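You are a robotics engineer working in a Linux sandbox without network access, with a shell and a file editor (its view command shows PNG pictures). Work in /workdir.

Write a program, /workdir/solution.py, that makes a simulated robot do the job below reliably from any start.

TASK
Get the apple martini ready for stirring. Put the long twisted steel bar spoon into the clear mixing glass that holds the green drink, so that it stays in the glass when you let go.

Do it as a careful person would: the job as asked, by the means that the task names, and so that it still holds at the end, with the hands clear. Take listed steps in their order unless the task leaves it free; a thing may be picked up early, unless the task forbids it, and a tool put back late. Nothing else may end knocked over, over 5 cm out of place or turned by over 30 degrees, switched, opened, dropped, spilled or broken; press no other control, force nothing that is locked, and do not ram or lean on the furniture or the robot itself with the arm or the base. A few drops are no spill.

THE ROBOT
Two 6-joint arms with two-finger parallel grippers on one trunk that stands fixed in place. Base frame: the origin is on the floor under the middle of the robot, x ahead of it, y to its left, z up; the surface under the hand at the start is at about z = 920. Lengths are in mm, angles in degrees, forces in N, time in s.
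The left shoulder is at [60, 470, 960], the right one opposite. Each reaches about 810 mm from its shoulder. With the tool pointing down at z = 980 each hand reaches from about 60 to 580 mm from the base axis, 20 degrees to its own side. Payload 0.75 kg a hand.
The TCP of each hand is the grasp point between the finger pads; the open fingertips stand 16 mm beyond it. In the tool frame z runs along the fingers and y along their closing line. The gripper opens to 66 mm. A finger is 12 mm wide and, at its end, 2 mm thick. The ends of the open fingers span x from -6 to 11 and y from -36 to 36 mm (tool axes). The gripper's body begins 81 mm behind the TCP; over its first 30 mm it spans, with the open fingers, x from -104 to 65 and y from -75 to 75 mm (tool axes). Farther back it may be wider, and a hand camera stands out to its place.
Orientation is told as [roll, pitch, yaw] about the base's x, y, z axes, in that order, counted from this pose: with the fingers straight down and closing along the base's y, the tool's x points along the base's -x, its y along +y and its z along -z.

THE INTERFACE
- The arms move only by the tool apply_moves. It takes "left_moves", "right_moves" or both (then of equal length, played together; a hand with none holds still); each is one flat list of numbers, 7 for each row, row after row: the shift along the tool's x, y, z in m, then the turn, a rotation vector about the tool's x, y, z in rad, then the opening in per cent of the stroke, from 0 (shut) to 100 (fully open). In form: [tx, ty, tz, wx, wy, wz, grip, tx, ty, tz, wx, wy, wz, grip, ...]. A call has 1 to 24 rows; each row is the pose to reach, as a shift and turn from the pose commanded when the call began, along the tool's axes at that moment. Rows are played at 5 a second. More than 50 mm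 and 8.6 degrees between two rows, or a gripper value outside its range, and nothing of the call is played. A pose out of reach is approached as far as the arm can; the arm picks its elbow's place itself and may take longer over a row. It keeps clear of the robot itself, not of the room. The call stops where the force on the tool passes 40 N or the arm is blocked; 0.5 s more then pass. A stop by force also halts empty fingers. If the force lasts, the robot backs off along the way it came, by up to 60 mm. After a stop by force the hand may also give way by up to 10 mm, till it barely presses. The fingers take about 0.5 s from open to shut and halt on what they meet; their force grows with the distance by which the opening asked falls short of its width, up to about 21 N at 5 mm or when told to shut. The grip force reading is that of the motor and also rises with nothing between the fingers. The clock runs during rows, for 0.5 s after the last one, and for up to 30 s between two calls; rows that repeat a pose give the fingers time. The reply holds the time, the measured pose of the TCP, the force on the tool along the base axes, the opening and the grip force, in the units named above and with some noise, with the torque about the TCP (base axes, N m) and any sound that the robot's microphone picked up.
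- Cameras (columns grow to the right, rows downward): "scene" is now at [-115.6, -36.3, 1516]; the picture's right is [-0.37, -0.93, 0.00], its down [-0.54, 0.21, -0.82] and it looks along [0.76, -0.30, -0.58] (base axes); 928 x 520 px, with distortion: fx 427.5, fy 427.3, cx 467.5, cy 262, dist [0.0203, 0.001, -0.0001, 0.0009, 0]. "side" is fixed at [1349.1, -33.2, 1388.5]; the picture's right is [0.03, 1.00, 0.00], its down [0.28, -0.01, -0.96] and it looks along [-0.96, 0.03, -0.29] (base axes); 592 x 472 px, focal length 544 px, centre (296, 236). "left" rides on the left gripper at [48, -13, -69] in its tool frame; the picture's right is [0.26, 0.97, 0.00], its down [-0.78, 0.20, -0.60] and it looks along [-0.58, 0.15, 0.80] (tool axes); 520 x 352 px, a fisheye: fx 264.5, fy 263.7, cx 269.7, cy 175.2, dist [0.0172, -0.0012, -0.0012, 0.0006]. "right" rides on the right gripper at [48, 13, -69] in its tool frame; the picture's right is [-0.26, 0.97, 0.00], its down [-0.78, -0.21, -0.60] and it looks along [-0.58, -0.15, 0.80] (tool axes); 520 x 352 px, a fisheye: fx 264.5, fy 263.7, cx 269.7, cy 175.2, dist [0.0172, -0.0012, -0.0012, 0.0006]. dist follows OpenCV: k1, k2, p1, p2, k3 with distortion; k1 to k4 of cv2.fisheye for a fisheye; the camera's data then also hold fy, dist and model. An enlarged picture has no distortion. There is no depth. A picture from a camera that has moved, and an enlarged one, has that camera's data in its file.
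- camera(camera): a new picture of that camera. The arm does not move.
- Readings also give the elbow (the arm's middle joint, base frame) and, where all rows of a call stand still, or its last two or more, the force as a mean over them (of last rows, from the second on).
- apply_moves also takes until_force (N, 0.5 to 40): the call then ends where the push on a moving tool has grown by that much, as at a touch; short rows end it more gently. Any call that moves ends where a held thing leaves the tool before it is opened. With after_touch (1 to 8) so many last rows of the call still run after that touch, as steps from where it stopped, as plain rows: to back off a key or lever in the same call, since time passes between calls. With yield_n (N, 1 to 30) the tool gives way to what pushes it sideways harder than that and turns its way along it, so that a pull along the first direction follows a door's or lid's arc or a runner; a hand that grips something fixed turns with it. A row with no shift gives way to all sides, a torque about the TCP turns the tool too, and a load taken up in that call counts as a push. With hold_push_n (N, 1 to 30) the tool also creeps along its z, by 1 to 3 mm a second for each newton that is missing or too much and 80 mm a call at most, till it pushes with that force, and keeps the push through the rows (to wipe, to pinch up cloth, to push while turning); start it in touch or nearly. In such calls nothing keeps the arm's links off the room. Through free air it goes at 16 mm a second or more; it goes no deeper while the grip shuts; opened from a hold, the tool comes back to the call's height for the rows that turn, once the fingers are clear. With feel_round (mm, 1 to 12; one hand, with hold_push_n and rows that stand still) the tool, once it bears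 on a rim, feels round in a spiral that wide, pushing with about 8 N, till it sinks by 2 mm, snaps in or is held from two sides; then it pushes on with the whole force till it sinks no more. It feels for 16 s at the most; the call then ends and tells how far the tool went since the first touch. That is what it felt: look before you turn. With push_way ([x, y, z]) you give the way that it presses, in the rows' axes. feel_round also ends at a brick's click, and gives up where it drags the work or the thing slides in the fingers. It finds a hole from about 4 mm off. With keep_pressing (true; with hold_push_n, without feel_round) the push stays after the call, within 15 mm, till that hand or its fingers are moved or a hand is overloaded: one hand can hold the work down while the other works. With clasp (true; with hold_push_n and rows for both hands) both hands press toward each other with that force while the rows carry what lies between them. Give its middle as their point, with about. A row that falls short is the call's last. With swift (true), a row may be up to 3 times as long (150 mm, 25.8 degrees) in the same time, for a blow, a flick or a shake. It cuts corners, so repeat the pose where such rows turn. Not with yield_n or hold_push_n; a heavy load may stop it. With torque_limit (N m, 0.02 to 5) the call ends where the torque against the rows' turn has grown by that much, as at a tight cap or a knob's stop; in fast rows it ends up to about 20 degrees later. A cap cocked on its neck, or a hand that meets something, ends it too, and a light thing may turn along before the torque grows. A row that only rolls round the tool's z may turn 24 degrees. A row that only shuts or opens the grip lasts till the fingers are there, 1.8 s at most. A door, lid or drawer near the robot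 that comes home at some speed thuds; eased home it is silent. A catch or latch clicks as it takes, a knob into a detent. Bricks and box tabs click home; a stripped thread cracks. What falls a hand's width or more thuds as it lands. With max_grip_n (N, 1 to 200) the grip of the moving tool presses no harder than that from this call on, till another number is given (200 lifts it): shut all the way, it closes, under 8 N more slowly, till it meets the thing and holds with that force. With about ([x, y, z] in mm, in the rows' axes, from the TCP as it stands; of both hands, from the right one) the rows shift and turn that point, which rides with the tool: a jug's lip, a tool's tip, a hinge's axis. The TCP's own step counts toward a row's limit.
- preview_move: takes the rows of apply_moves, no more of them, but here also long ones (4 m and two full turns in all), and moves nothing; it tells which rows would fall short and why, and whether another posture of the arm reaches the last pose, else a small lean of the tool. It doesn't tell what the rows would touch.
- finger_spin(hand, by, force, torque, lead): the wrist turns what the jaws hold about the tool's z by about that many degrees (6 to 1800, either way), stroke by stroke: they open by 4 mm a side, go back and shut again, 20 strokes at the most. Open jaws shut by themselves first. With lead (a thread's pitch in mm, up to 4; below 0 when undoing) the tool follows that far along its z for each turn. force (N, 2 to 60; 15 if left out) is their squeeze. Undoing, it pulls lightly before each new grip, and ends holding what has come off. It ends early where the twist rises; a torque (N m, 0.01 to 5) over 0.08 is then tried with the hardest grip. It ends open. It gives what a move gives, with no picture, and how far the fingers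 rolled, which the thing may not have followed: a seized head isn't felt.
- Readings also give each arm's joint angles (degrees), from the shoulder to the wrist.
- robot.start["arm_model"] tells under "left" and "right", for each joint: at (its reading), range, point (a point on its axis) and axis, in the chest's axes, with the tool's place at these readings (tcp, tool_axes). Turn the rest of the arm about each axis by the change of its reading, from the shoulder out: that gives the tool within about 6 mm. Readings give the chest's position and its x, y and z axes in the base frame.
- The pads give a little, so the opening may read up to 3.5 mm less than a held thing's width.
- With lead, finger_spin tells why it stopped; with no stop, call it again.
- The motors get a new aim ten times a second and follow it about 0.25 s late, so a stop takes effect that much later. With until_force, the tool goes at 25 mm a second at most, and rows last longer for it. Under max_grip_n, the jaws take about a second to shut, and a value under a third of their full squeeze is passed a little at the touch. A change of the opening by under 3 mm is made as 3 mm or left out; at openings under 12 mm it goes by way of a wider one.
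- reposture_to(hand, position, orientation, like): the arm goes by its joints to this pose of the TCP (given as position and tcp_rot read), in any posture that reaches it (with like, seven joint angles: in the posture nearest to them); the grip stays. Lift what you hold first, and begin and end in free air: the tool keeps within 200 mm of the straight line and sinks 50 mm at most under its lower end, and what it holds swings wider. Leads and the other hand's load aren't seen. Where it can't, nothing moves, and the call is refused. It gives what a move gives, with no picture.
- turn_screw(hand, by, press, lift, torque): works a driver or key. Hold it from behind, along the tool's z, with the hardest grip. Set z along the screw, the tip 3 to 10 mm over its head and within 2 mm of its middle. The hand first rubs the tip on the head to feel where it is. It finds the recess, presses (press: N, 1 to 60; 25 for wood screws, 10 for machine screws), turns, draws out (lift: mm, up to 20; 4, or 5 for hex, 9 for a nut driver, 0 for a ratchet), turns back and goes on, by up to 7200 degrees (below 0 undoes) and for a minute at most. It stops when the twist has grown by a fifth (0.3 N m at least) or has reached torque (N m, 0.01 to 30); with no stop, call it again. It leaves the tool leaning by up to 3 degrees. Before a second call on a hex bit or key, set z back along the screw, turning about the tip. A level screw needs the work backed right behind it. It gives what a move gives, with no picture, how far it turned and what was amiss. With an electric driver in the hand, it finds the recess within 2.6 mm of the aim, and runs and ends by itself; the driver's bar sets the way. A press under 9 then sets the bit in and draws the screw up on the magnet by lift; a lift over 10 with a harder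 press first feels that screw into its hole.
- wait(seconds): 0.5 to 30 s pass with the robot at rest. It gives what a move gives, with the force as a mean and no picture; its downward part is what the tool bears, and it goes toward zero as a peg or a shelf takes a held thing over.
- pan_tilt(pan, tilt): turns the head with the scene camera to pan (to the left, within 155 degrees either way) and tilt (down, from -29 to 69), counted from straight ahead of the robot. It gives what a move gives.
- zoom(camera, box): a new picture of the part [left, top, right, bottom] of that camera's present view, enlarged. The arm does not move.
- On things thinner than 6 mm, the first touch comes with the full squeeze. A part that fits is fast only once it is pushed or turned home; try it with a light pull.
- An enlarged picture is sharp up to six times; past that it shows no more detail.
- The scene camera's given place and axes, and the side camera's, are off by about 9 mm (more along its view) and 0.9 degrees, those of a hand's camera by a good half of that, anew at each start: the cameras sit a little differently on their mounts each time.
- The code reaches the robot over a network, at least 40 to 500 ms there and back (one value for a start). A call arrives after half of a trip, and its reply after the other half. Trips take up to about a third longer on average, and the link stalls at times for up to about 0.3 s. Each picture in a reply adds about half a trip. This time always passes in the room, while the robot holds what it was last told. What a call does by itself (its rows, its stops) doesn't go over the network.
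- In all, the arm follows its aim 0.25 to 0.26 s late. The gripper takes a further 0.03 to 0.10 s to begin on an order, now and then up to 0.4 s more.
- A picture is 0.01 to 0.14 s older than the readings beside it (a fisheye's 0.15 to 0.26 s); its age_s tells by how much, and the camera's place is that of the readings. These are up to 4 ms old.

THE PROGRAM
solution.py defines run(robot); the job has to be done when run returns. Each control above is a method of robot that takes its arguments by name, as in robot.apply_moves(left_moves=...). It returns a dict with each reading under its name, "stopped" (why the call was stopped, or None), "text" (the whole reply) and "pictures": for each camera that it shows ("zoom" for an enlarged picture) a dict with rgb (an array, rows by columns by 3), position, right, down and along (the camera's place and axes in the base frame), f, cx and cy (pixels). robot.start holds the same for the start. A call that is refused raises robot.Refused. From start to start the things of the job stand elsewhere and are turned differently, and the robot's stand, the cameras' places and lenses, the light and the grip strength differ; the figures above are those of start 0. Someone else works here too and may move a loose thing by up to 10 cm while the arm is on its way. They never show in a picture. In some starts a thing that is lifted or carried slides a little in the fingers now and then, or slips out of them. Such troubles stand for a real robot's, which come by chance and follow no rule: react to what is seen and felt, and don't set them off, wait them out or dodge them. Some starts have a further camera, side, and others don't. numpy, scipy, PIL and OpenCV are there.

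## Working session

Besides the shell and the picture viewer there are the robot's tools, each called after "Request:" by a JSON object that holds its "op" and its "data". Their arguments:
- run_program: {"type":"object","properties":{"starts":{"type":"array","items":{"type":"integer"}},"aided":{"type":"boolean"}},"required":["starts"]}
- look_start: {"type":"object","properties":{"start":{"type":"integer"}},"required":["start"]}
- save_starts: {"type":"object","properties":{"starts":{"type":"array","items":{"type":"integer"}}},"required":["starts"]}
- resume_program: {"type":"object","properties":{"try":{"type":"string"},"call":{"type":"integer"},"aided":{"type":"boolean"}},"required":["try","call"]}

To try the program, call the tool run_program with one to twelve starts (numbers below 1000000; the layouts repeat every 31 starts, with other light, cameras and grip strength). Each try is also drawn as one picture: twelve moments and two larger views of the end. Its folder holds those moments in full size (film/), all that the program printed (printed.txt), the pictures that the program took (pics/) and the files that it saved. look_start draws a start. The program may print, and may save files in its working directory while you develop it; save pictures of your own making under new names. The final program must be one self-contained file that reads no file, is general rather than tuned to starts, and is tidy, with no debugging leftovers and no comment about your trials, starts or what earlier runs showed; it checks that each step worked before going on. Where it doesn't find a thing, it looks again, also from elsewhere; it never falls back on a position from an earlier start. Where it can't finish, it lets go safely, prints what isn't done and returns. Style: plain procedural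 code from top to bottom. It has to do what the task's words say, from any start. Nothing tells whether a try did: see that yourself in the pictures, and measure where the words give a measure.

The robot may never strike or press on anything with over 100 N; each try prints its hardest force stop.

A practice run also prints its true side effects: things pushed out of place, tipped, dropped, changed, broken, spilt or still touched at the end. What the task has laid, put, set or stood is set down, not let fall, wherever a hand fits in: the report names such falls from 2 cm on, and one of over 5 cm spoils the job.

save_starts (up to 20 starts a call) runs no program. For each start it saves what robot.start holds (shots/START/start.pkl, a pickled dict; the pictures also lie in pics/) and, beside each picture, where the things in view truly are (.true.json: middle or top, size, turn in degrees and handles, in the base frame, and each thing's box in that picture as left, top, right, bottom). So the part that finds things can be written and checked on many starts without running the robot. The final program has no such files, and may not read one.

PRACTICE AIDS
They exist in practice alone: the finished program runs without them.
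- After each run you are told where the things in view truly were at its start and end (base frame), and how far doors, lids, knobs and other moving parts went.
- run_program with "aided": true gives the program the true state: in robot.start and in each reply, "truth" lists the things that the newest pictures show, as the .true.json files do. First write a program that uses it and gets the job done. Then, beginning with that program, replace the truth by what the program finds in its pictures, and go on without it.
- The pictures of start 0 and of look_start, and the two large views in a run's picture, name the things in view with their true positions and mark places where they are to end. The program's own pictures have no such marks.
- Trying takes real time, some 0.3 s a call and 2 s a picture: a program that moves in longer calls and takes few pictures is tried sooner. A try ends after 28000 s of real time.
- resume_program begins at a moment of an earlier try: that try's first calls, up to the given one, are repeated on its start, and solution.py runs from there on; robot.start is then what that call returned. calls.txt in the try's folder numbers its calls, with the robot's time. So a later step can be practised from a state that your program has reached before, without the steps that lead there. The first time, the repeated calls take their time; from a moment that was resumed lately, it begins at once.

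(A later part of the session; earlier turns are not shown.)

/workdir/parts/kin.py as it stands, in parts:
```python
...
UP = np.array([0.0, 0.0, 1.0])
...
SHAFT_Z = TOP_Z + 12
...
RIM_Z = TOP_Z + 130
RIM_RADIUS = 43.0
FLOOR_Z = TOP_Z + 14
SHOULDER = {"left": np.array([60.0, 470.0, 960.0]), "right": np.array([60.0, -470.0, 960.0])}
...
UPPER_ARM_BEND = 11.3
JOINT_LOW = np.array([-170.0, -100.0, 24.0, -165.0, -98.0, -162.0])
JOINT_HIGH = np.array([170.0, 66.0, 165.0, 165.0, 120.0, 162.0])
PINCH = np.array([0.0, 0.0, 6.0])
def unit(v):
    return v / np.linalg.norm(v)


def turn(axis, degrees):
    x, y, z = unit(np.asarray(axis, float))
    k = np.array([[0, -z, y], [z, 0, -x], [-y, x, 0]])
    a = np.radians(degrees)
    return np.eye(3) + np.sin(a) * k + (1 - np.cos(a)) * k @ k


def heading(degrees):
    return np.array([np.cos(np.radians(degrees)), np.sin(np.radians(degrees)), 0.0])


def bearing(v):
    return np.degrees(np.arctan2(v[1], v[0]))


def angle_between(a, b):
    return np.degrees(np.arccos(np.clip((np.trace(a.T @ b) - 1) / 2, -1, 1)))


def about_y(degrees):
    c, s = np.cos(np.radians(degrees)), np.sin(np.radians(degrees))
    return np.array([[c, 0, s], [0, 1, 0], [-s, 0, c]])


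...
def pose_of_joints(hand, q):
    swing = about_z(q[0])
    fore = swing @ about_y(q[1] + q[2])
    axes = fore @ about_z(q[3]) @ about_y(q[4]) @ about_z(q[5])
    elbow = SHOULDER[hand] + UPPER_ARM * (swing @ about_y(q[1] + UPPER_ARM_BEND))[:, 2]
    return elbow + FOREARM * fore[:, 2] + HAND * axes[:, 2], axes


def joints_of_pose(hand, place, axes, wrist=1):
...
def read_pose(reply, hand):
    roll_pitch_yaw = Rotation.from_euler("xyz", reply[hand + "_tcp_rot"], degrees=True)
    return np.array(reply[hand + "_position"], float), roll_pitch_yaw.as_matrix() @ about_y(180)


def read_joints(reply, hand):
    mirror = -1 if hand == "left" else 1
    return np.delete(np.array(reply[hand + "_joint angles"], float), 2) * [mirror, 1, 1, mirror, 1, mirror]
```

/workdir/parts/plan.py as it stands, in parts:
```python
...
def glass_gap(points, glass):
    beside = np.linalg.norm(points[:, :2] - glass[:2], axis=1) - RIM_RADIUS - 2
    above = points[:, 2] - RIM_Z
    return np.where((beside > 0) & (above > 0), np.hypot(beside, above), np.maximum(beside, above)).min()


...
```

View /workdir/runs/004_start5/film.png

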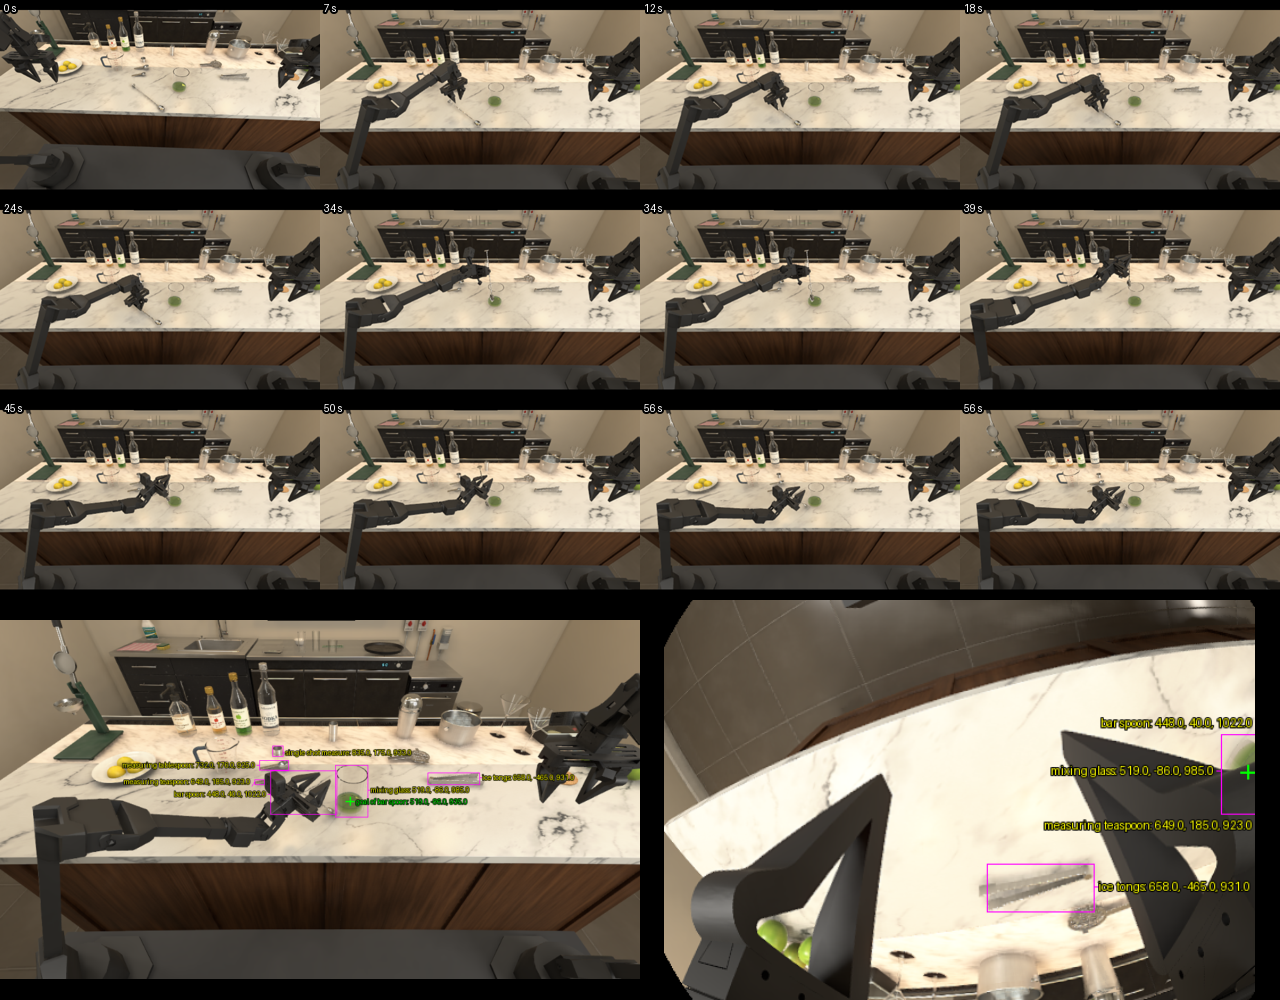

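```bash
cd /workdir; cat > t1.py <<'E'
exec(open('parts/kin.py').read()+open('parts/plan.py').read())
np.set_printoptions(precision=0,suppress=True,linewidth=200)
for h,a,b,g in (('left',[-40.6,36.3,30.,0.4,116.2,-87.4],[-50.4,26.2,71.2,0.6,-22.4,-0.2],[519,-86]),('right',[33.6,38.5,26,1.3,112.1,76],[49,22,77.6,.4,-25,-.8],[520,58])):
    a=np.array(a);b=np.array(b);out=[]
    for t in np.linspace(0,1,11):
        p,R=pose_of_joints(h,a+t*(b-a)); pts=np.array([p+R@(PINCH+[s,0,0]) for s in range(0,176,5)])
        out.append((round(pts[-1][2]),round(glass_gap(pts,np.array(g)))))
    print(h,'(tip z, gap to glass)',out)
E
python3 t1.py; python3 -c "
import cv2,glob,numpy as np
p='runs/004_start5/pics/'
z=sorted(glob.glob(p+'*zoom.png'));l=sorted(glob.glob(p+'*left.png'))
print([(f[-12:],cv2.imread(f).shape) for f in z])
zs=[cv2.imread(f) for f in z]; hz=[i for i in zs if i.shape[1]!=928][0]; zs=[cv2.resize(i,(780,436)) for i in zs if i.shape[1]==928]
ls=[cv2.imread(f) for f in l]
cv2.imwrite('v/a.png',np.vstack([np.hstack([ls[1],ls[2],cv2.resize(hz,(520,352))]),np.hstack([ls[3],ls[4],ls[6]]),np.hstack([zs[1],zs[5]])]))
"
```

```text
left (tip z, gap to glass) [(1080, 181), (1066, 154), (1049, 123), (1031, 92), (1013, 64), (999, 42), (991, 24), (991, 8), (1000, -7), (1020, -27), (1048, -2)]
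right (tip z, gap to glass) [(1082, 157), (1064, 133), (1045, 106), (1027, 80), (1011, 55), (999, 32), (994, 12), (996, -5), (1006, -20), (1025, -25), (1052, 2)]
[('004_zoom.png', (518, 928, 3)), ('012_zoom.png', (518, 928, 3)), ('014_zoom.png', (520, 520, 3)), ('031_zoom.png', (518, 928, 3)), ('037_zoom.png', (518, 928, 3)), ('042_zoom.png', (518, 928, 3)), ('049_zoom.png', (518, 928, 3)), ('061_zoom.png', (518, 928, 3)), ('066_zoom.png', (518, 928, 3)), ('071_zoom.png', (518, 928, 3))]
```

View /workdir/v/a.png

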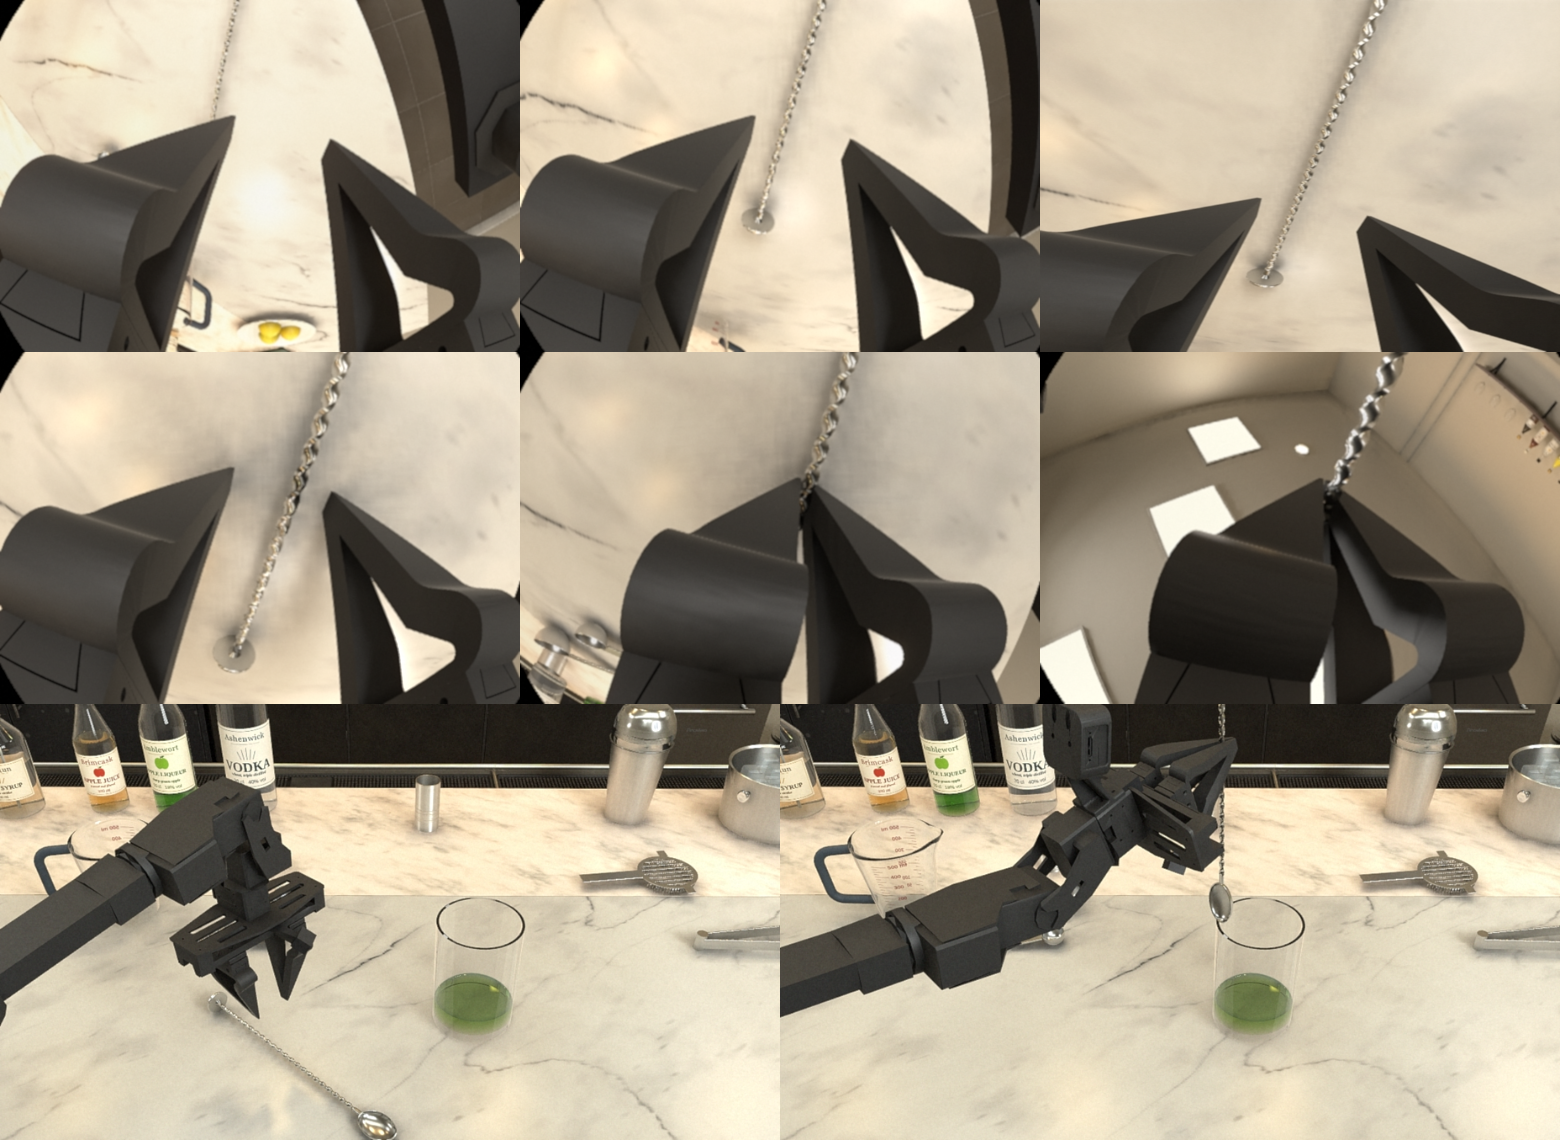

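```bash
cd /workdir; cat > parts/cam.py <<'E'


def camera_axes(picture):
    return np.column_stack([picture["right"], picture["down"], picture["along"]])


def project(picture, points):
    local = (np.asarray(points, float) - picture["position"]) @ camera_axes(picture)
    depth = np.maximum(local[..., 2], 1.0)
    x, y = local[..., 0] / depth, local[..., 1] / depth
    r2 = x * x + y * y
    if picture.get("model") == "fisheye":
        radius = np.sqrt(r2) + 1e-9
        theta = np.arctan(radius)
        scale = theta * np.polyval([*picture["dist"][::-1], 1], theta ** 2) / radius
        x, y = x * scale, y * scale
    elif picture.get("model") == "radial":
        k1, k2, p1, p2, k3 = picture["dist"]
        scale = np.polyval([k3, k2, k1, 1], r2)
        x, y = (x * scale + 2 * p1 * x * y + p2 * (r2 + 2 * x * x),
                y * scale + 2 * p2 * x * y + p1 * (r2 + 2 * y * y))
    return np.stack([picture["f"] * x + picture["cx"], picture.get("fy", picture["f"]) * y + picture["cy"]], -1)


def sample(picture, image, points):
    """The image's values at a grid of points of the room, and where they lie inside it."""
    pixels = project(picture, points).astype(np.float32)
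    inside = np.all((pixels >= 0) & (pixels <= np.array(image.shape[1::-1]) - 1), axis=-1)
    return cv2.remap(image, pixels, None, cv2.INTER_LINEAR, borderMode=cv2.BORDER_REPLICATE), inside


def plane_grid(origin, along, across, alongs, acrosses):
    return origin + alongs[None, :, None] * along + acrosses[:, None, None] * across
E
cat > dev.py <<'E'
import json,pickle,glob,time,os
for _n in ('kin','cam','see','plan'):
    if os.path.exists(f'parts/{_n}.py'): exec(open(f'parts/{_n}.py').read())
np.set_printoptions(precision=1,suppress=True,linewidth=200)
def load(f):
    p=json.load(open(f[:-4]+'.json'))
    for k in ('position','right','down','along'): p[k]=np.array(p[k])
    p['rgb']=cv2.imread(f)[...,::-1].copy(); return p
E
cat > t1.py <<'E'
from dev import *
out=[]
for f,c,yaw in (('runs/003_start0/pics/001_zoom.png',[522,65,932],-171),('runs/003_start0/pics/003_zoom.png',[522,65,932],-171),('runs/003_start0/pics/007_zoom.png',[522,65,932],-171),('runs/004_start5/pics/014_zoom.png',[435,101,932],-133),('runs/004_start5/pics/011_left.png',[435,101,932],-133)):
    if not os.path.exists(f): print('no',f); continue
    p=load(f); u=heading(yaw); v=np.cross(UP,u)
    im,_=sample(p,p['rgb'],plane_grid(np.array(c,float),u,v,np.arange(-175,175,.25),np.arange(-28,28,.25)))
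    g=im.mean(2)[:,240:1000]; g=g-ndimage.gaussian_filter1d(g,20,axis=1)
    S=(np.abs(np.fft.rfft(g*np.hanning(760),8192,axis=1))**2).sum(0); k=np.argmax(S[130:])+130
    print(f,'pitch',8192/k*.25)
    for x in range(100,1400,200): cv2.line(im,(x,0),(x,15),(255,0,0),1); cv2.putText(im,str((x-700)//4),(x+2,15),0,.45,(255,0,0))
    out.append(im)
cv2.imwrite('v/a.png',np.vstack(out)[...,::-1])
E
python3 t1.py; ls runs/004_start5/pics/*.png | head -14
```

```text
runs/003_start0/pics/001_zoom.png pitch 10.189054726368159
runs/003_start0/pics/003_zoom.png pitch 10.138613861386139
runs/003_start0/pics/007_zoom.png pitch 10.03921568627451
runs/004_start5/pics/014_zoom.png pitch 4.7297921478060045
runs/004_start5/pics/011_left.png pitch 4.773892773892774
runs/004_start5/pics/000_left.png
runs/004_start5/pics/000_right.png
runs/004_start5/pics/000_scene.png
runs/004_start5/pics/000_side.png
runs/004_start5/pics/003_left.png
runs/004_start5/pics/004_zoom.png
runs/004_start5/pics/005_side.png
runs/004_start5/pics/011_left.png
runs/004_start5/pics/012_zoom.png
runs/004_start5/pics/013_side.png
runs/004_start5/pics/014_zoom.png
runs/004_start5/pics/030_left.png
runs/004_start5/pics/031_zoom.png
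runs/004_start5/pics/032_side.png
```

View /workdir/v/a.png

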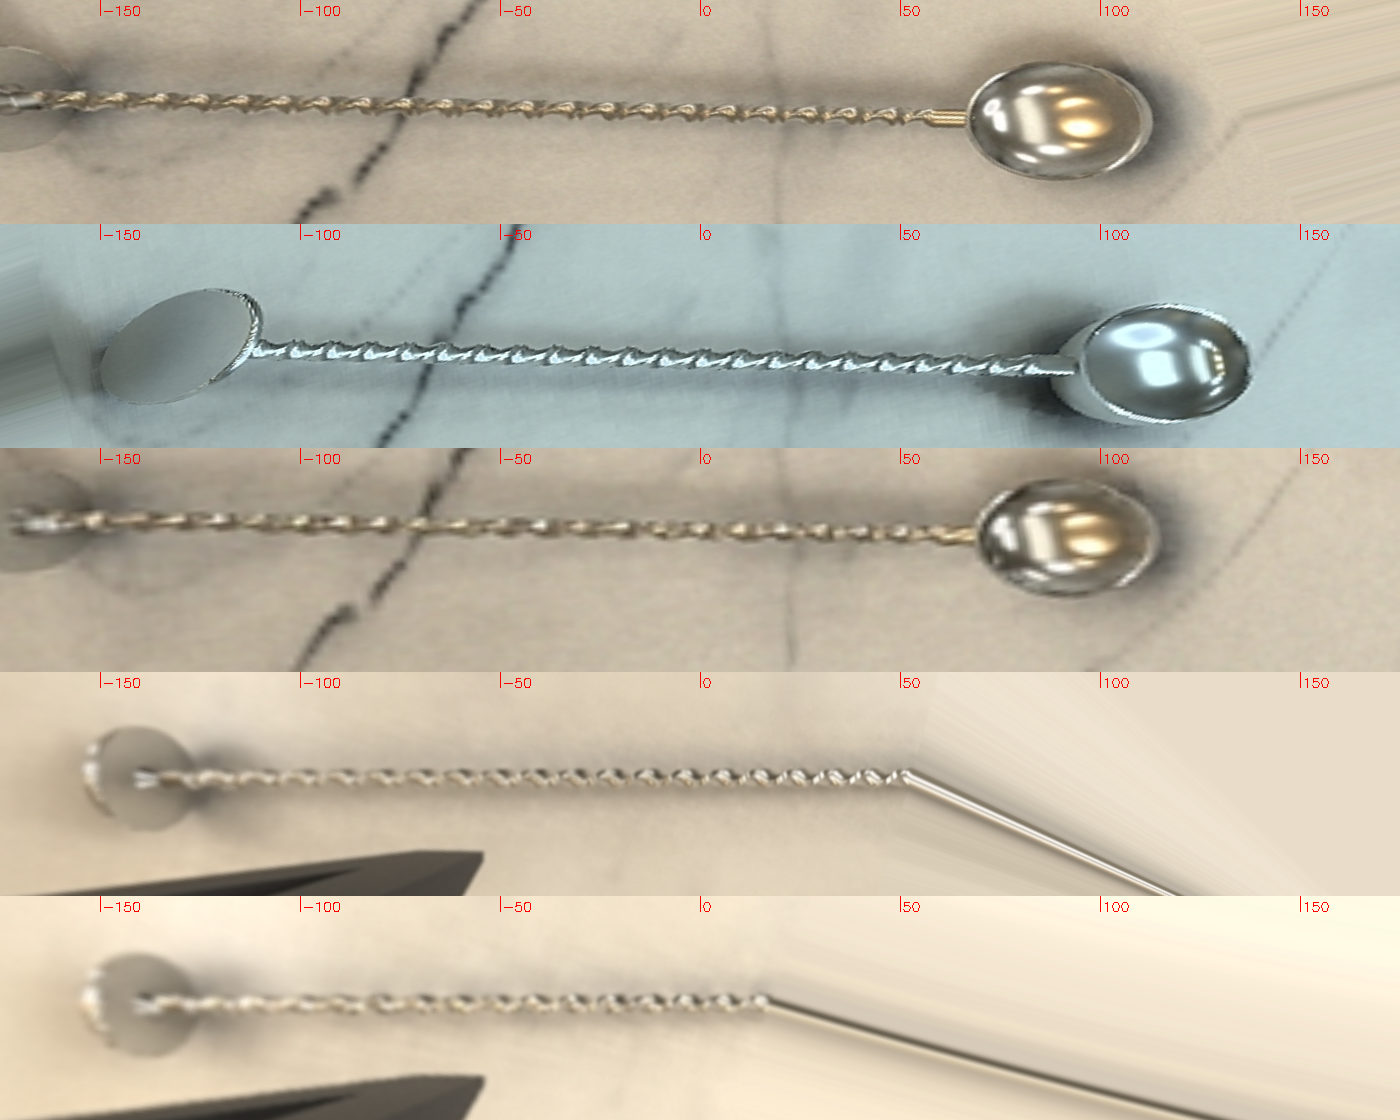

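```bash
cd /workdir; python3 - <<'E'
s=open('parts/kin.py').read()
s=s.replace("JOINT_LOW = np.array([-170.0, -100.0, 24.0,","JOINT_LOW = np.array([-170.0, -100.0, 30.0,").replace("165.0, 165.0, 120.0, 162.0])","165.0, 165.0, 122.0, 162.0])")
s+='''

def carried(hand, q, points_in_tool):
    place, axes = pose_of_joints(hand, q)
    return place + points_in_tool @ axes.T


def best_joints(misfit, q_near):
    first = np.clip(q_near, JOINT_LOW + 0.1, JOINT_HIGH - 0.1)
    return optimize.least_squares(misfit, first, bounds=(JOINT_LOW, JOINT_HIGH)).x


def joints_near(hand, q_near, point_in_tool, target, axes):
    """Joints close to q_near that bring a point of the tool to the target; the axes give way first."""
    def misfit(q):
        p, r = pose_of_joints(hand, q)
        twist = np.degrees(Rotation.from_matrix(r @ axes.T).as_rotvec())
        return np.concatenate([2 * (p + r @ point_in_tool - target), 0.6 * twist, 0.12 * (q - q_near)])
    return best_joints(misfit, q_near)


def raised(hand, q, points_in_tool, height):
    """The same posture, swung up at the shoulder until all the points are above the height."""
    q = np.array(q, float)
    while q[1] > JOINT_LOW[1]:
        missing = height - carried(hand, q, points_in_tool)[..., 2].min()
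        if missing < 0.5:
            break
        q[1] -= missing / 16
    return q
'''
open('parts/kin.py','w').write(s)
E
cat > parts/plan.py <<'E'


# Points on the outside of the hand, in the tool frame.
HAND_HULL = np.array(
    [[x, y, 16] for x in (-8, 8) for y in (-22, 22)]
    + [[x, y, -35] for x in (-20, 20) for y in (-50, 50)]
    + [[x, y, z] for x in (-40, 0, 35, 65) for y in (-75, -38, 0, 38, 75) for z in (-81, -111)]
    + [[55, y, -62] for y in (-25, 25)]
    + [[-104, y, z] for y in (-35, 35) for z in (-81, -140)]
    + [[x, y, z] for x in (-45, 45) for y in (-45, 45) for z in (-160, -220)], float)
LEAN = 18
TRAVEL_Z = RIM_Z + 55


def glass_gap(points, glass):
    beside = np.linalg.norm(points[:, :2] - glass[:2], axis=1) - RIM_RADIUS - 2
    above = points[:, 2] - RIM_Z
    return np.where((beside > 0) & (above > 0), np.hypot(beside, above), np.maximum(beside, above)).min()


def shortfall(value, wanted):
    return max(0.0, wanted - value)


def strain(q):
    """The cost of a stretched elbow, a straight wrist and rolls near their ends."""
    return (0.03 * shortfall(q[2], 46) ** 2 + 0.01 * shortfall(abs(q[4]), 20) ** 2
            + 0.01 * shortfall(145, max(abs(q[3]), abs(q[5]))) ** 2)


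def grasp_options(hand, tip, way, glass):
    """Ways to pinch the lying shaft, best first. The bowl ends up on the tool's +x side."""
    options = []
    for length, angle, roll in itertools.product((180, 195, 210, 225), range(60, 121, 10), range(-24, 25, 6)):
        axes = turn(way, roll) @ np.column_stack([way, np.cross(way, UP), -UP]) @ about_y(90 - angle)
        q = joints_of_pose(hand, tip - length * way - axes @ PINCH, axes)
        if q is None:
            continue
        gap = min(glass_gap(carried(hand, q - [0, lift, 0, 0, 0, 0], HAND_HULL), glass) for lift in (0, 5, 10, 15))
        if gap < 12:
            continue
        cost = (strain(q) + 0.02 * roll ** 2 + 0.003 * (angle - 85) ** 2
                + 0.002 * (length - 180) ** 2 + 0.02 * shortfall(gap, 40) ** 2)
        options.append({"cost": cost, "hand": hand, "q": q, "length": length, "angle": angle, "roll": roll, "gap": gap})
    return sorted(options, key=lambda option: option["cost"])


def best_placing(hand, tip_in_tool, way_in_tool, glass):
    """The posture in which the held spoon stands in the glass, leaning toward the rim, or None."""
    options = []
    outward = bearing(glass - SHOULDER[hand])
    ahead = unit(np.cross(way_in_tool, [0, 1, 0]))
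    held = np.column_stack([way_in_tool, np.cross(ahead, way_in_tool), ahead])
    for facing, leaning in itertools.product(range(-60, 61, 15), range(-120, 121, 30)):
        front, lean = heading(outward + facing), heading(outward + facing + leaning)
        axes = turn(np.cross(UP, lean), LEAN) @ np.column_stack([-UP, np.cross(UP, front), front]) @ held.T
        place = np.append(glass[:2], FLOOR_Z) - 15 * lean - axes @ tip_in_tool
        gap = glass_gap(place + HAND_HULL @ axes.T, glass)
        for wrist in (1, -1):
            q = joints_of_pose(hand, place, axes, wrist) if gap > 12 else None
            if q is not None:
                cost = strain(q) + 0.02 * shortfall(gap, 38) ** 2 + 0.0001 * q[3] ** 2 + 0.0002 * leaning ** 2
                options.append({"cost": cost, "q": q, "lean": lean, "axes": axes, "gap": gap, "how": (facing, leaning)})
    return min(options, key=lambda option: option["cost"], default=None)


def best_grasp(tip, way, glass, hands=("left", "right")):
    """The grasp that, together with its placing, costs least, or None."""
    best, least = None, np.inf
    for hand in hands:
        tried = set()
        for grasp in grasp_options(hand, tip, way, glass):
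            hold = grasp["length"], grasp["angle"]
            if hold in tried or grasp["cost"] > least:
                continue
            tried.add(hold)
            way_in_tool = about_y(grasp["angle"])[:, 2]
            placing = best_placing(hand, PINCH + grasp["length"] * way_in_tool, way_in_tool, glass)
            if placing and grasp["cost"] + placing["cost"] < least:
                best, least = grasp, grasp["cost"] + placing["cost"]
    return best


HOME = np.array([0.0, -19.0, 91.0, 0.0, 108.0, 0.0])


def watching_joints(hand, glass):
    """A posture in which this hand's camera looks at the glass from its own side."""
    side = 1 if hand == "left" else -1
    eye_in_tool, sight_in_tool = np.array([48.0, -13.0 * side, -69.0]), unit(np.array([-0.42, 0.13 * side, 0.9]))
    rim = np.append(glass[:2], RIM_Z)
    eye_wanted = rim + [-110, 370 * side, 270]

    def misfit(q):
        p, r = pose_of_joints(hand, q)
        eye = p + r @ eye_in_tool
        return np.concatenate([0.2 * (eye - eye_wanted), 300 * (unit(rim - eye) - r @ sight_in_tool),
                               [100 * r[2, 1], 0.5 * shortfall(q[2], 50)], 0.03 * (q - HOME)])
    return best_joints(misfit, HOME + [0, 0, -20, -35 * side, -10, 70 * side])
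E
cat > parts/move.py <<'E'


def new_arm(robot, hand):
    return {"robot": robot, "hand": hand, "reply": robot.start, "aim": read_joints(robot.start, hand), "grip": 100.0}


def joints(arm):
    return read_joints(arm["reply"], arm["hand"])


def play(arm, postures, grips=None):
    """Play joint postures as rows; tell whether all of them ran."""
    steps = list(zip(postures, grips or [arm["grip"]] * len(postures)))
    for first in range(0, len(steps), 24):
        place, axes = pose_of_joints(arm["hand"], arm["aim"])
        rows = []
        for q, grip in steps[first:first + 24]:
            p, r = pose_of_joints(arm["hand"], q)
            rows += [*(axes.T @ (p - place) / 1000), *Rotation.from_matrix(axes.T @ r).as_rotvec(), grip]
            arm["aim"], arm["grip"] = q, grip
        arm["reply"] = arm["robot"].apply_moves(**{arm["hand"] + "_moves": [float(v) for v in rows]})
        if arm["reply"]["stopped"]:
            print("A move stopped early:", arm["reply"]["stopped"])
            arm["aim"] = joints(arm)
            return False
    return True


def follow(arm, waypoints, pace=1.0):
    """Move through joint waypoints; at pace 1 a row is at most 40 mm or 8 degrees."""
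    corners = [arm["aim"], *waypoints]
    path = np.vstack([np.linspace(a, b, 12) for a, b in zip(corners, corners[1:])])
    poses = [pose_of_joints(arm["hand"], q) for q in path]
    effort = [max(np.linalg.norm(a[0] - b[0]) / 40, angle_between(a[1], b[1]) / 8, np.abs(dq).max() / 8, 1e-6)
              for a, b, dq in zip(poses, poses[1:], np.diff(path, axis=0))]
    covered = np.append(0, np.cumsum(effort))
    count = int(1.3 * covered[-1] / pace) + 1
    t = np.arange(1, count + 1) / count
    marks = covered[-1] * (t - 0.3 * np.sin(2 * np.pi * t) / (2 * np.pi))
    return play(arm, list(np.column_stack([np.interp(marks, covered, column) for column in path.T])))


def travel(arm, q, points_in_tool=HAND_HULL, pace=1.0):
    """Go toward a posture with the given points kept above the glass and the low things on the bar."""
    return follow(arm, [raised(arm["hand"], step, points_in_tool, TRAVEL_Z) for step in np.linspace(arm["aim"], q, 12)], pace)


def steer(arm, q, pace=0.4):
    """Move the aim by what the joints lack of the posture, so that their present lag is allowed for."""
    return follow(arm, [arm["aim"] + q - joints(arm)], pace)


def set_grip(arm, grips):
    return play(arm, [arm["aim"]] * len(grips), grips)
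E
cat > parts/aided.py <<'E'

np.set_printoptions(precision=1, suppress=True, linewidth=200)
import pickle
REC=[]
def things(r): return {x['name']: x for x in r['truth']}
def log(arm, tag):
    h = arm['hand']; R = arm['reply']; t = things(R); p, r = read_pose(R,h)
    print(f"{tag:7s} t={R['time']} p={p} q={joints(arm)} dq={joints(arm)-arm['aim']} F={R[h+'_force']} o={R[h+'_opening']} gf={R[h+'_grasp_force']}",
          [t['bar spoon'][k] for k in ('centre','yaw','tilt','foot_top_z')] if 'bar spoon' in t else None)
def keep(tag, r, arm=None, **kw):
    pic=list(r['pictures'].values())[0]
    REC.append(dict(tag=tag,pic=dict(pic),truth=things(r),hand=arm and arm['hand'],q=None if arm is None else joints(arm),**kw)); return pic
def zoom_on(robot, cam, pic, pts):
    px=project(pic,pts); h,w=pic['rgb'].shape[:2]
    lo=np.clip(px.min(0),0,[w-20,h-20]); hi=np.clip(px.max(0),lo+20,[w,h])
    return robot.zoom(camera=cam, box=[int(v) for v in (*lo,*hi)])
CUBE=np.array(list(itertools.product((-1,1),repeat=3)),float)
def both(robot,tag,arm,other,glass,scene,obs,top,**kw):
    pts=np.vstack([np.append(glass[:2],z)+CUBE*[55,55,0] for z in (930,top)])
    keep(tag+'_scene', zoom_on(robot,'scene',scene,pts), arm, **kw)
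    keep(tag+'_obs', zoom_on(robot,other['hand'],obs,pts), arm, **kw)
def run(robot):
    try: run2(robot)
    finally: pickle.dump(REC,open('rec.pkl','wb'))
def run2(robot):
    robot.pan_tilt(pan=0, tilt=42)
    r=robot.camera(camera='scene'); scene=keep('scene',r)
    for box in ([180,200,500,380],[430,200,750,380],[304,200,624,380]): keep('tile',robot.zoom(camera='scene',box=box))
    def state(r):
        t = things(r); sp = t['bar spoon']; way = heading(sp['yaw'])
        return np.array(sp['centre']) + 137*way, way, np.array(t['mixing glass']['centre'])
    tip,way,glass=state(r)
    g = best_grasp(tip, way, glass); hand=g['hand']; print(g)
    arm = new_arm(robot, hand); other=new_arm(robot,'left' if hand=='right' else 'right')
    travel(arm, g['q']); log(arm,'high')
    keep('high',robot.camera(camera=hand),arm)
    keep('highz',robot.zoom(camera=hand,box=[130,0,410,280]),arm)
    r=robot.camera(camera='scene'); keep('scene_high',r,arm)
    if np.linalg.norm(state(r)[0]-tip)+np.linalg.norm(state(r)[2]-glass)>5: print('MOVED',state(r))
    tip,way,glass=state(r); g=best_grasp(tip,way,glass,[hand])
    travel(arm, g['q'])
    follow(arm,[raised(hand,g['q'],PINCH,SHAFT_Z+70)],0.6); log(arm,'over')
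    keep('over',robot.camera(camera=hand),arm)
    keep('overz',robot.zoom(camera=hand,box=[130,0,410,280]),arm)
    arm['grip']=58
    steer(arm,raised(hand,g['q'],PINCH,SHAFT_Z+22)); log(arm,'near')
    keep('near',robot.camera(camera=hand),arm)
    for i in range(10):
        z0=carried(hand,joints(arm),PINCH)[2]
        follow(arm,[arm['aim']+[0,.5,0,0,0,0]]); log(arm,'step')
        if z0-carried(hand,joints(arm),PINCH)[2]<1.5: break
    set_grip(arm,[40,25,12,0,0,0]); log(arm,'shut')
    follow(arm,[arm['aim']-[0,8,0,0,0,0]],0.4); log(arm,'lift')
    keep('held',robot.camera(camera=hand),arm)
    w=about_y(g['angle'])[:,2]; T=PINCH+g['length']*w
    def pred():
        p, r = read_pose(arm['reply'],hand); u = r@w
        print('    predicted middle', p + r@(T-137*w), 'yaw', round(bearing(u)), 'tilt', round(np.degrees(np.arcsin(-u[2]))), 'tip',p+r@T)
    pred()
    pl=best_placing(hand,T,w,glass); print({k:v for k,v in pl.items() if k!='axes'})
    travel(arm,pl['q'],np.vstack([HAND_HULL,T,T-274*w]),0.8); log(arm,'hover'); pred()
    travel(other,watching_joints(other['hand'],glass)); log(other,'watch')
    obs=keep('obs',robot.camera(camera=other['hand']),arm)
    both(robot,'hover',arm,other,glass,scene,obs,1290,T=T,w=w)
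    keep('held',robot.camera(camera=hand),arm)
    q=raised(hand,pl['q'],T,RIM_Z+20); q=joints_near(hand,q,T,np.append(glass[:2],RIM_Z+20)-3*pl['lean'],pose_of_joints(hand,q)[1])
    follow(arm,[q],0.4); log(arm,'entry'); pred()
    both(robot,'entry',arm,other,glass,scene,obs,1260,T=T,w=w)
    q=raised(hand,pl['q'],T,FLOOR_Z+25); follow(arm,[q],0.4); log(arm,'in'); pred()
    both(robot,'in',arm,other,glass,scene,obs,1200,T=T,w=w)
    for i in range(5):
        follow(arm,[arm['aim']+[0,.5,0,0,0,0]]); log(arm,'step'); pred()
    set_grip(arm,[14,20,28,36,45,55,60,60]); log(arm,'open')
    p,r=pose_of_joints(hand,arm['aim'])
    follow(arm,[joints_near(hand,arm['aim'],np.zeros(3),p-60*unit(r[:,2]*[1,1,0])+40*UP,r)],0.4); log(arm,'away')
    travel(arm,HOME); log(arm,'end')
    both(robot,'end',arm,other,glass,scene,obs,1200)
E
cat parts/kin.py parts/cam.py parts/plan.py parts/move.py parts/aided.py > solution.py
cat > t_plan.py <<'E'
from dev import *
np.set_printoptions(precision=0)
for s in range(31):
    t={x['name']:x for x in json.load(open(f'shots/{s}/pics/000_scene.true.json'))['things']}
    sp=t['bar spoon'];g=np.array(t['mixing glass']['centre'])
    way=heading(sp['yaw']);tip=np.array(sp['centre'])+137*way
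    t0=time.time();b=best_grasp(tip,way,g)
    if b is None: print(s,'NONE');continue
    w=about_y(b['angle'])[:,2]; pl=best_placing(b['hand'],PINCH+b['length']*w,w,g)
    o='left' if b['hand']=='right' else 'right'; q=watching_joints(o,g)
    print(s,b['hand'],b['length'],b['angle'],b['roll'],round(b['cost'],1),round(b['gap']),'|',pl['how'],pl['q'],round(pl['gap']),round(pl['cost'],1),'|',q,round(time.time()-t0,1))
E
python3 t_plan.py
```

```text
0 left 180 100 24 12.2 75 | (0, -120) [-56.  36.  80.   2. -44.  14.] 23 7.5 | [ -5.   4.  46.  37. 121. -64.] 0.1
1 left 180 80 0 0.1 216 | (-15, -60) [-55.  39.  48. -26.  24.  44.] 37 0.8 | [ -7.   3.  48.  37. 122. -67.] 0.2
2 right 180 80 -6 1.3 39 | (0, 0) [53. 35. 49.  0. 34. -0.] 39 0.0 | [ -3.   1.  49. -34. 119.  59.] 0.1
3 right 180 80 -6 0.8 93 | (0, -60) [ 44.  37.  52.  25.  22. -10.] 37 0.8 | [ -2.   8.  44. -36. 115.  59.] 0.1
4 left 180 80 6 1.4 35 | (0, 0) [-56.  37.  46.  -0.  35.   0.] 39 0.0 | [ -2.  -4.  53.  35. 122. -63.] 0.1
5 left 180 80 0 0.1 91 | (15, 60) [-50.  41.  45.  25.  25. -42.] 37 0.8 | [ -3.   8.  44.  37. 118. -62.] 0.2
6 left 180 80 0 0.1 63 | (0, 0) [-37.  22.  71.  -0.  25.  -0.] 39 0.0 | [ 24.  15.  40.  29. 101. -43.] 0.1
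7 left 180 80 0 0.1 181 | (15, 30) [-55.  39.  43.  21.  35. -33.] 37 0.5 | [ -3.   1.  48.  36. 121. -63.] 0.2
8 left 195 90 18 7.4 35 | (0, 0) [-40.  35.  53.  -0.  20.   0.] 37 0.0 | [ 13.  15.  40.  33. 105. -50.] 0.2
9 left 180 80 0 0.1 228 | (0, 0) [-57.  27.  63.   0.  28.   0.] 39 0.0 | [  4.  -9.  59.  34. 119. -59.] 0.1
10 right 180 80 0 0.1 147 | (0, 0) [52. 29. 59.  0. 30. -0.] 39 0.0 | [ -8.   0.  49. -33. 117.  56.] 0.1
11 right 180 80 0 0.1 129 | (0, 0) [54.  9. 90.  0. 19. -0.] 39 0.0 | [-26. -10.  60. -26. 110.  43.] 0.1
12 left 195 90 12 3.4 45 | (-15, 0) [-45.  12.  89. -68.  21.  73.] 37 0.5 | [ 24.  -1.  50.  27. 112. -44.] 0.1
13 right 180 80 0 0.1 90 | (0, 0) [37. 10. 88. -0. 20.  0.] 39 0.0 | [-31.  12.  42. -26. 100.  38.] 0.1
14 right 180 80 0 0.1 102 | (0, 0) [35. 17. 79.  0. 23. -0.] 39 0.0 | [-28.  15.  39. -27.  98.  40.] 0.2
15 right 180 80 0 0.3 37 | (0, 0) [53. 17. 78. -0. 23.  0.] 39 0.0 | [-17.  -5.  55. -29. 114.  49.] 0.2
16 right 180 80 0 0.1 190 | (0, 0) [49. 13. 85. -0. 21.  0.] 39 0.0 | [-24.   1.  49. -27. 111.  44.] 0.1
17 right 180 100 0 0.8 84 | (0, 120) [ 50.  25.  99.  -1. -52. -15.] 23 7.5 | [-11.   7.  45. -32. 112.  53.] 0.2
18 right 180 90 -18 7.1 82 | (0, 120) [ 56.  23.  94.   5. -37. -20.] 35 3.1 | [ -4.   2.  48. -34. 118.  59.] 0.2
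19 right 180 80 0 0.4 146 | (0, 0) [53. 37. 45.  0. 36.  0.] 39 0.0 | [ -2.   2.  48. -35. 119.  59.] 0.1
20 right 180 80 0 0.1 208 | (0, 0) [56. 20. 74. -0. 24. -0.] 39 0.0 | [-12.  -9.  59. -31. 115.  53.] 0.2
21 left 180 80 0 0.1 75 | (15, 30) [-50.  37.  47.  21.  34. -34.] 37 0.2 | [  4.   7.  45.  35. 115. -58.] 0.1
22 left 180 80 0 0.1 184 | (0, -60) [-53.  41.  45.  22.  24.  -6.] 37 0.8 | [  1.  10.  42.  36. 114. -59.] 0.2
23 left 180 80 6 0.9 37 | (0, 0) [-49.  29.  59.  -0.  30.  -0.] 39 0.0 | [ 11.   5.  46.  32. 114. -53.] 0.1
24 right 180 80 0 0.1 120 | (0, 0) [53. 28. 62.  0. 29. -0.] 39 0.0 | [ -8.  -0.  50. -33. 118.  55.] 0.1
25 right 180 80 0 0.1 144 | (0, 0) [58. 36. 47. -0. 35.  0.] 39 0.0 | [  5.  -8.  59. -36. 122.  66.] 0.1
26 right 195 90 6 1.2 78 | (15, 0) [ 35.  14.  87.  67.  21. -72.] 37 0.5 | [-27.  10.  43. -27. 103.  41.] 0.2
27 right 180 80 0 0.1 102 | (0, 0) [48. 24. 67. -0. 27.  0.] 39 0.0 | [-14.   4.  47. -31. 113.  51.] 0.2
28 right 180 80 0 0.1 158 | (0, 60) [ 58.  35.  55. -27.  20.  12.] 37 0.8 | [  1.   4.  47. -36. 119.  62.] 0.2
29 right 180 80 0 0.1 155 | (0, 0) [42. 10. 88. -0. 20.  0.] 39 0.0 | [-29.   7.  45. -26. 105.  40.] 0.1
30 right 180 80 0 0.1 52 | (15, 30) [ 48.  38.  46.  21.  34. -33.] 37 0.2 | [ -4.   7.  45. -35. 115.  58.] 0.2
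```

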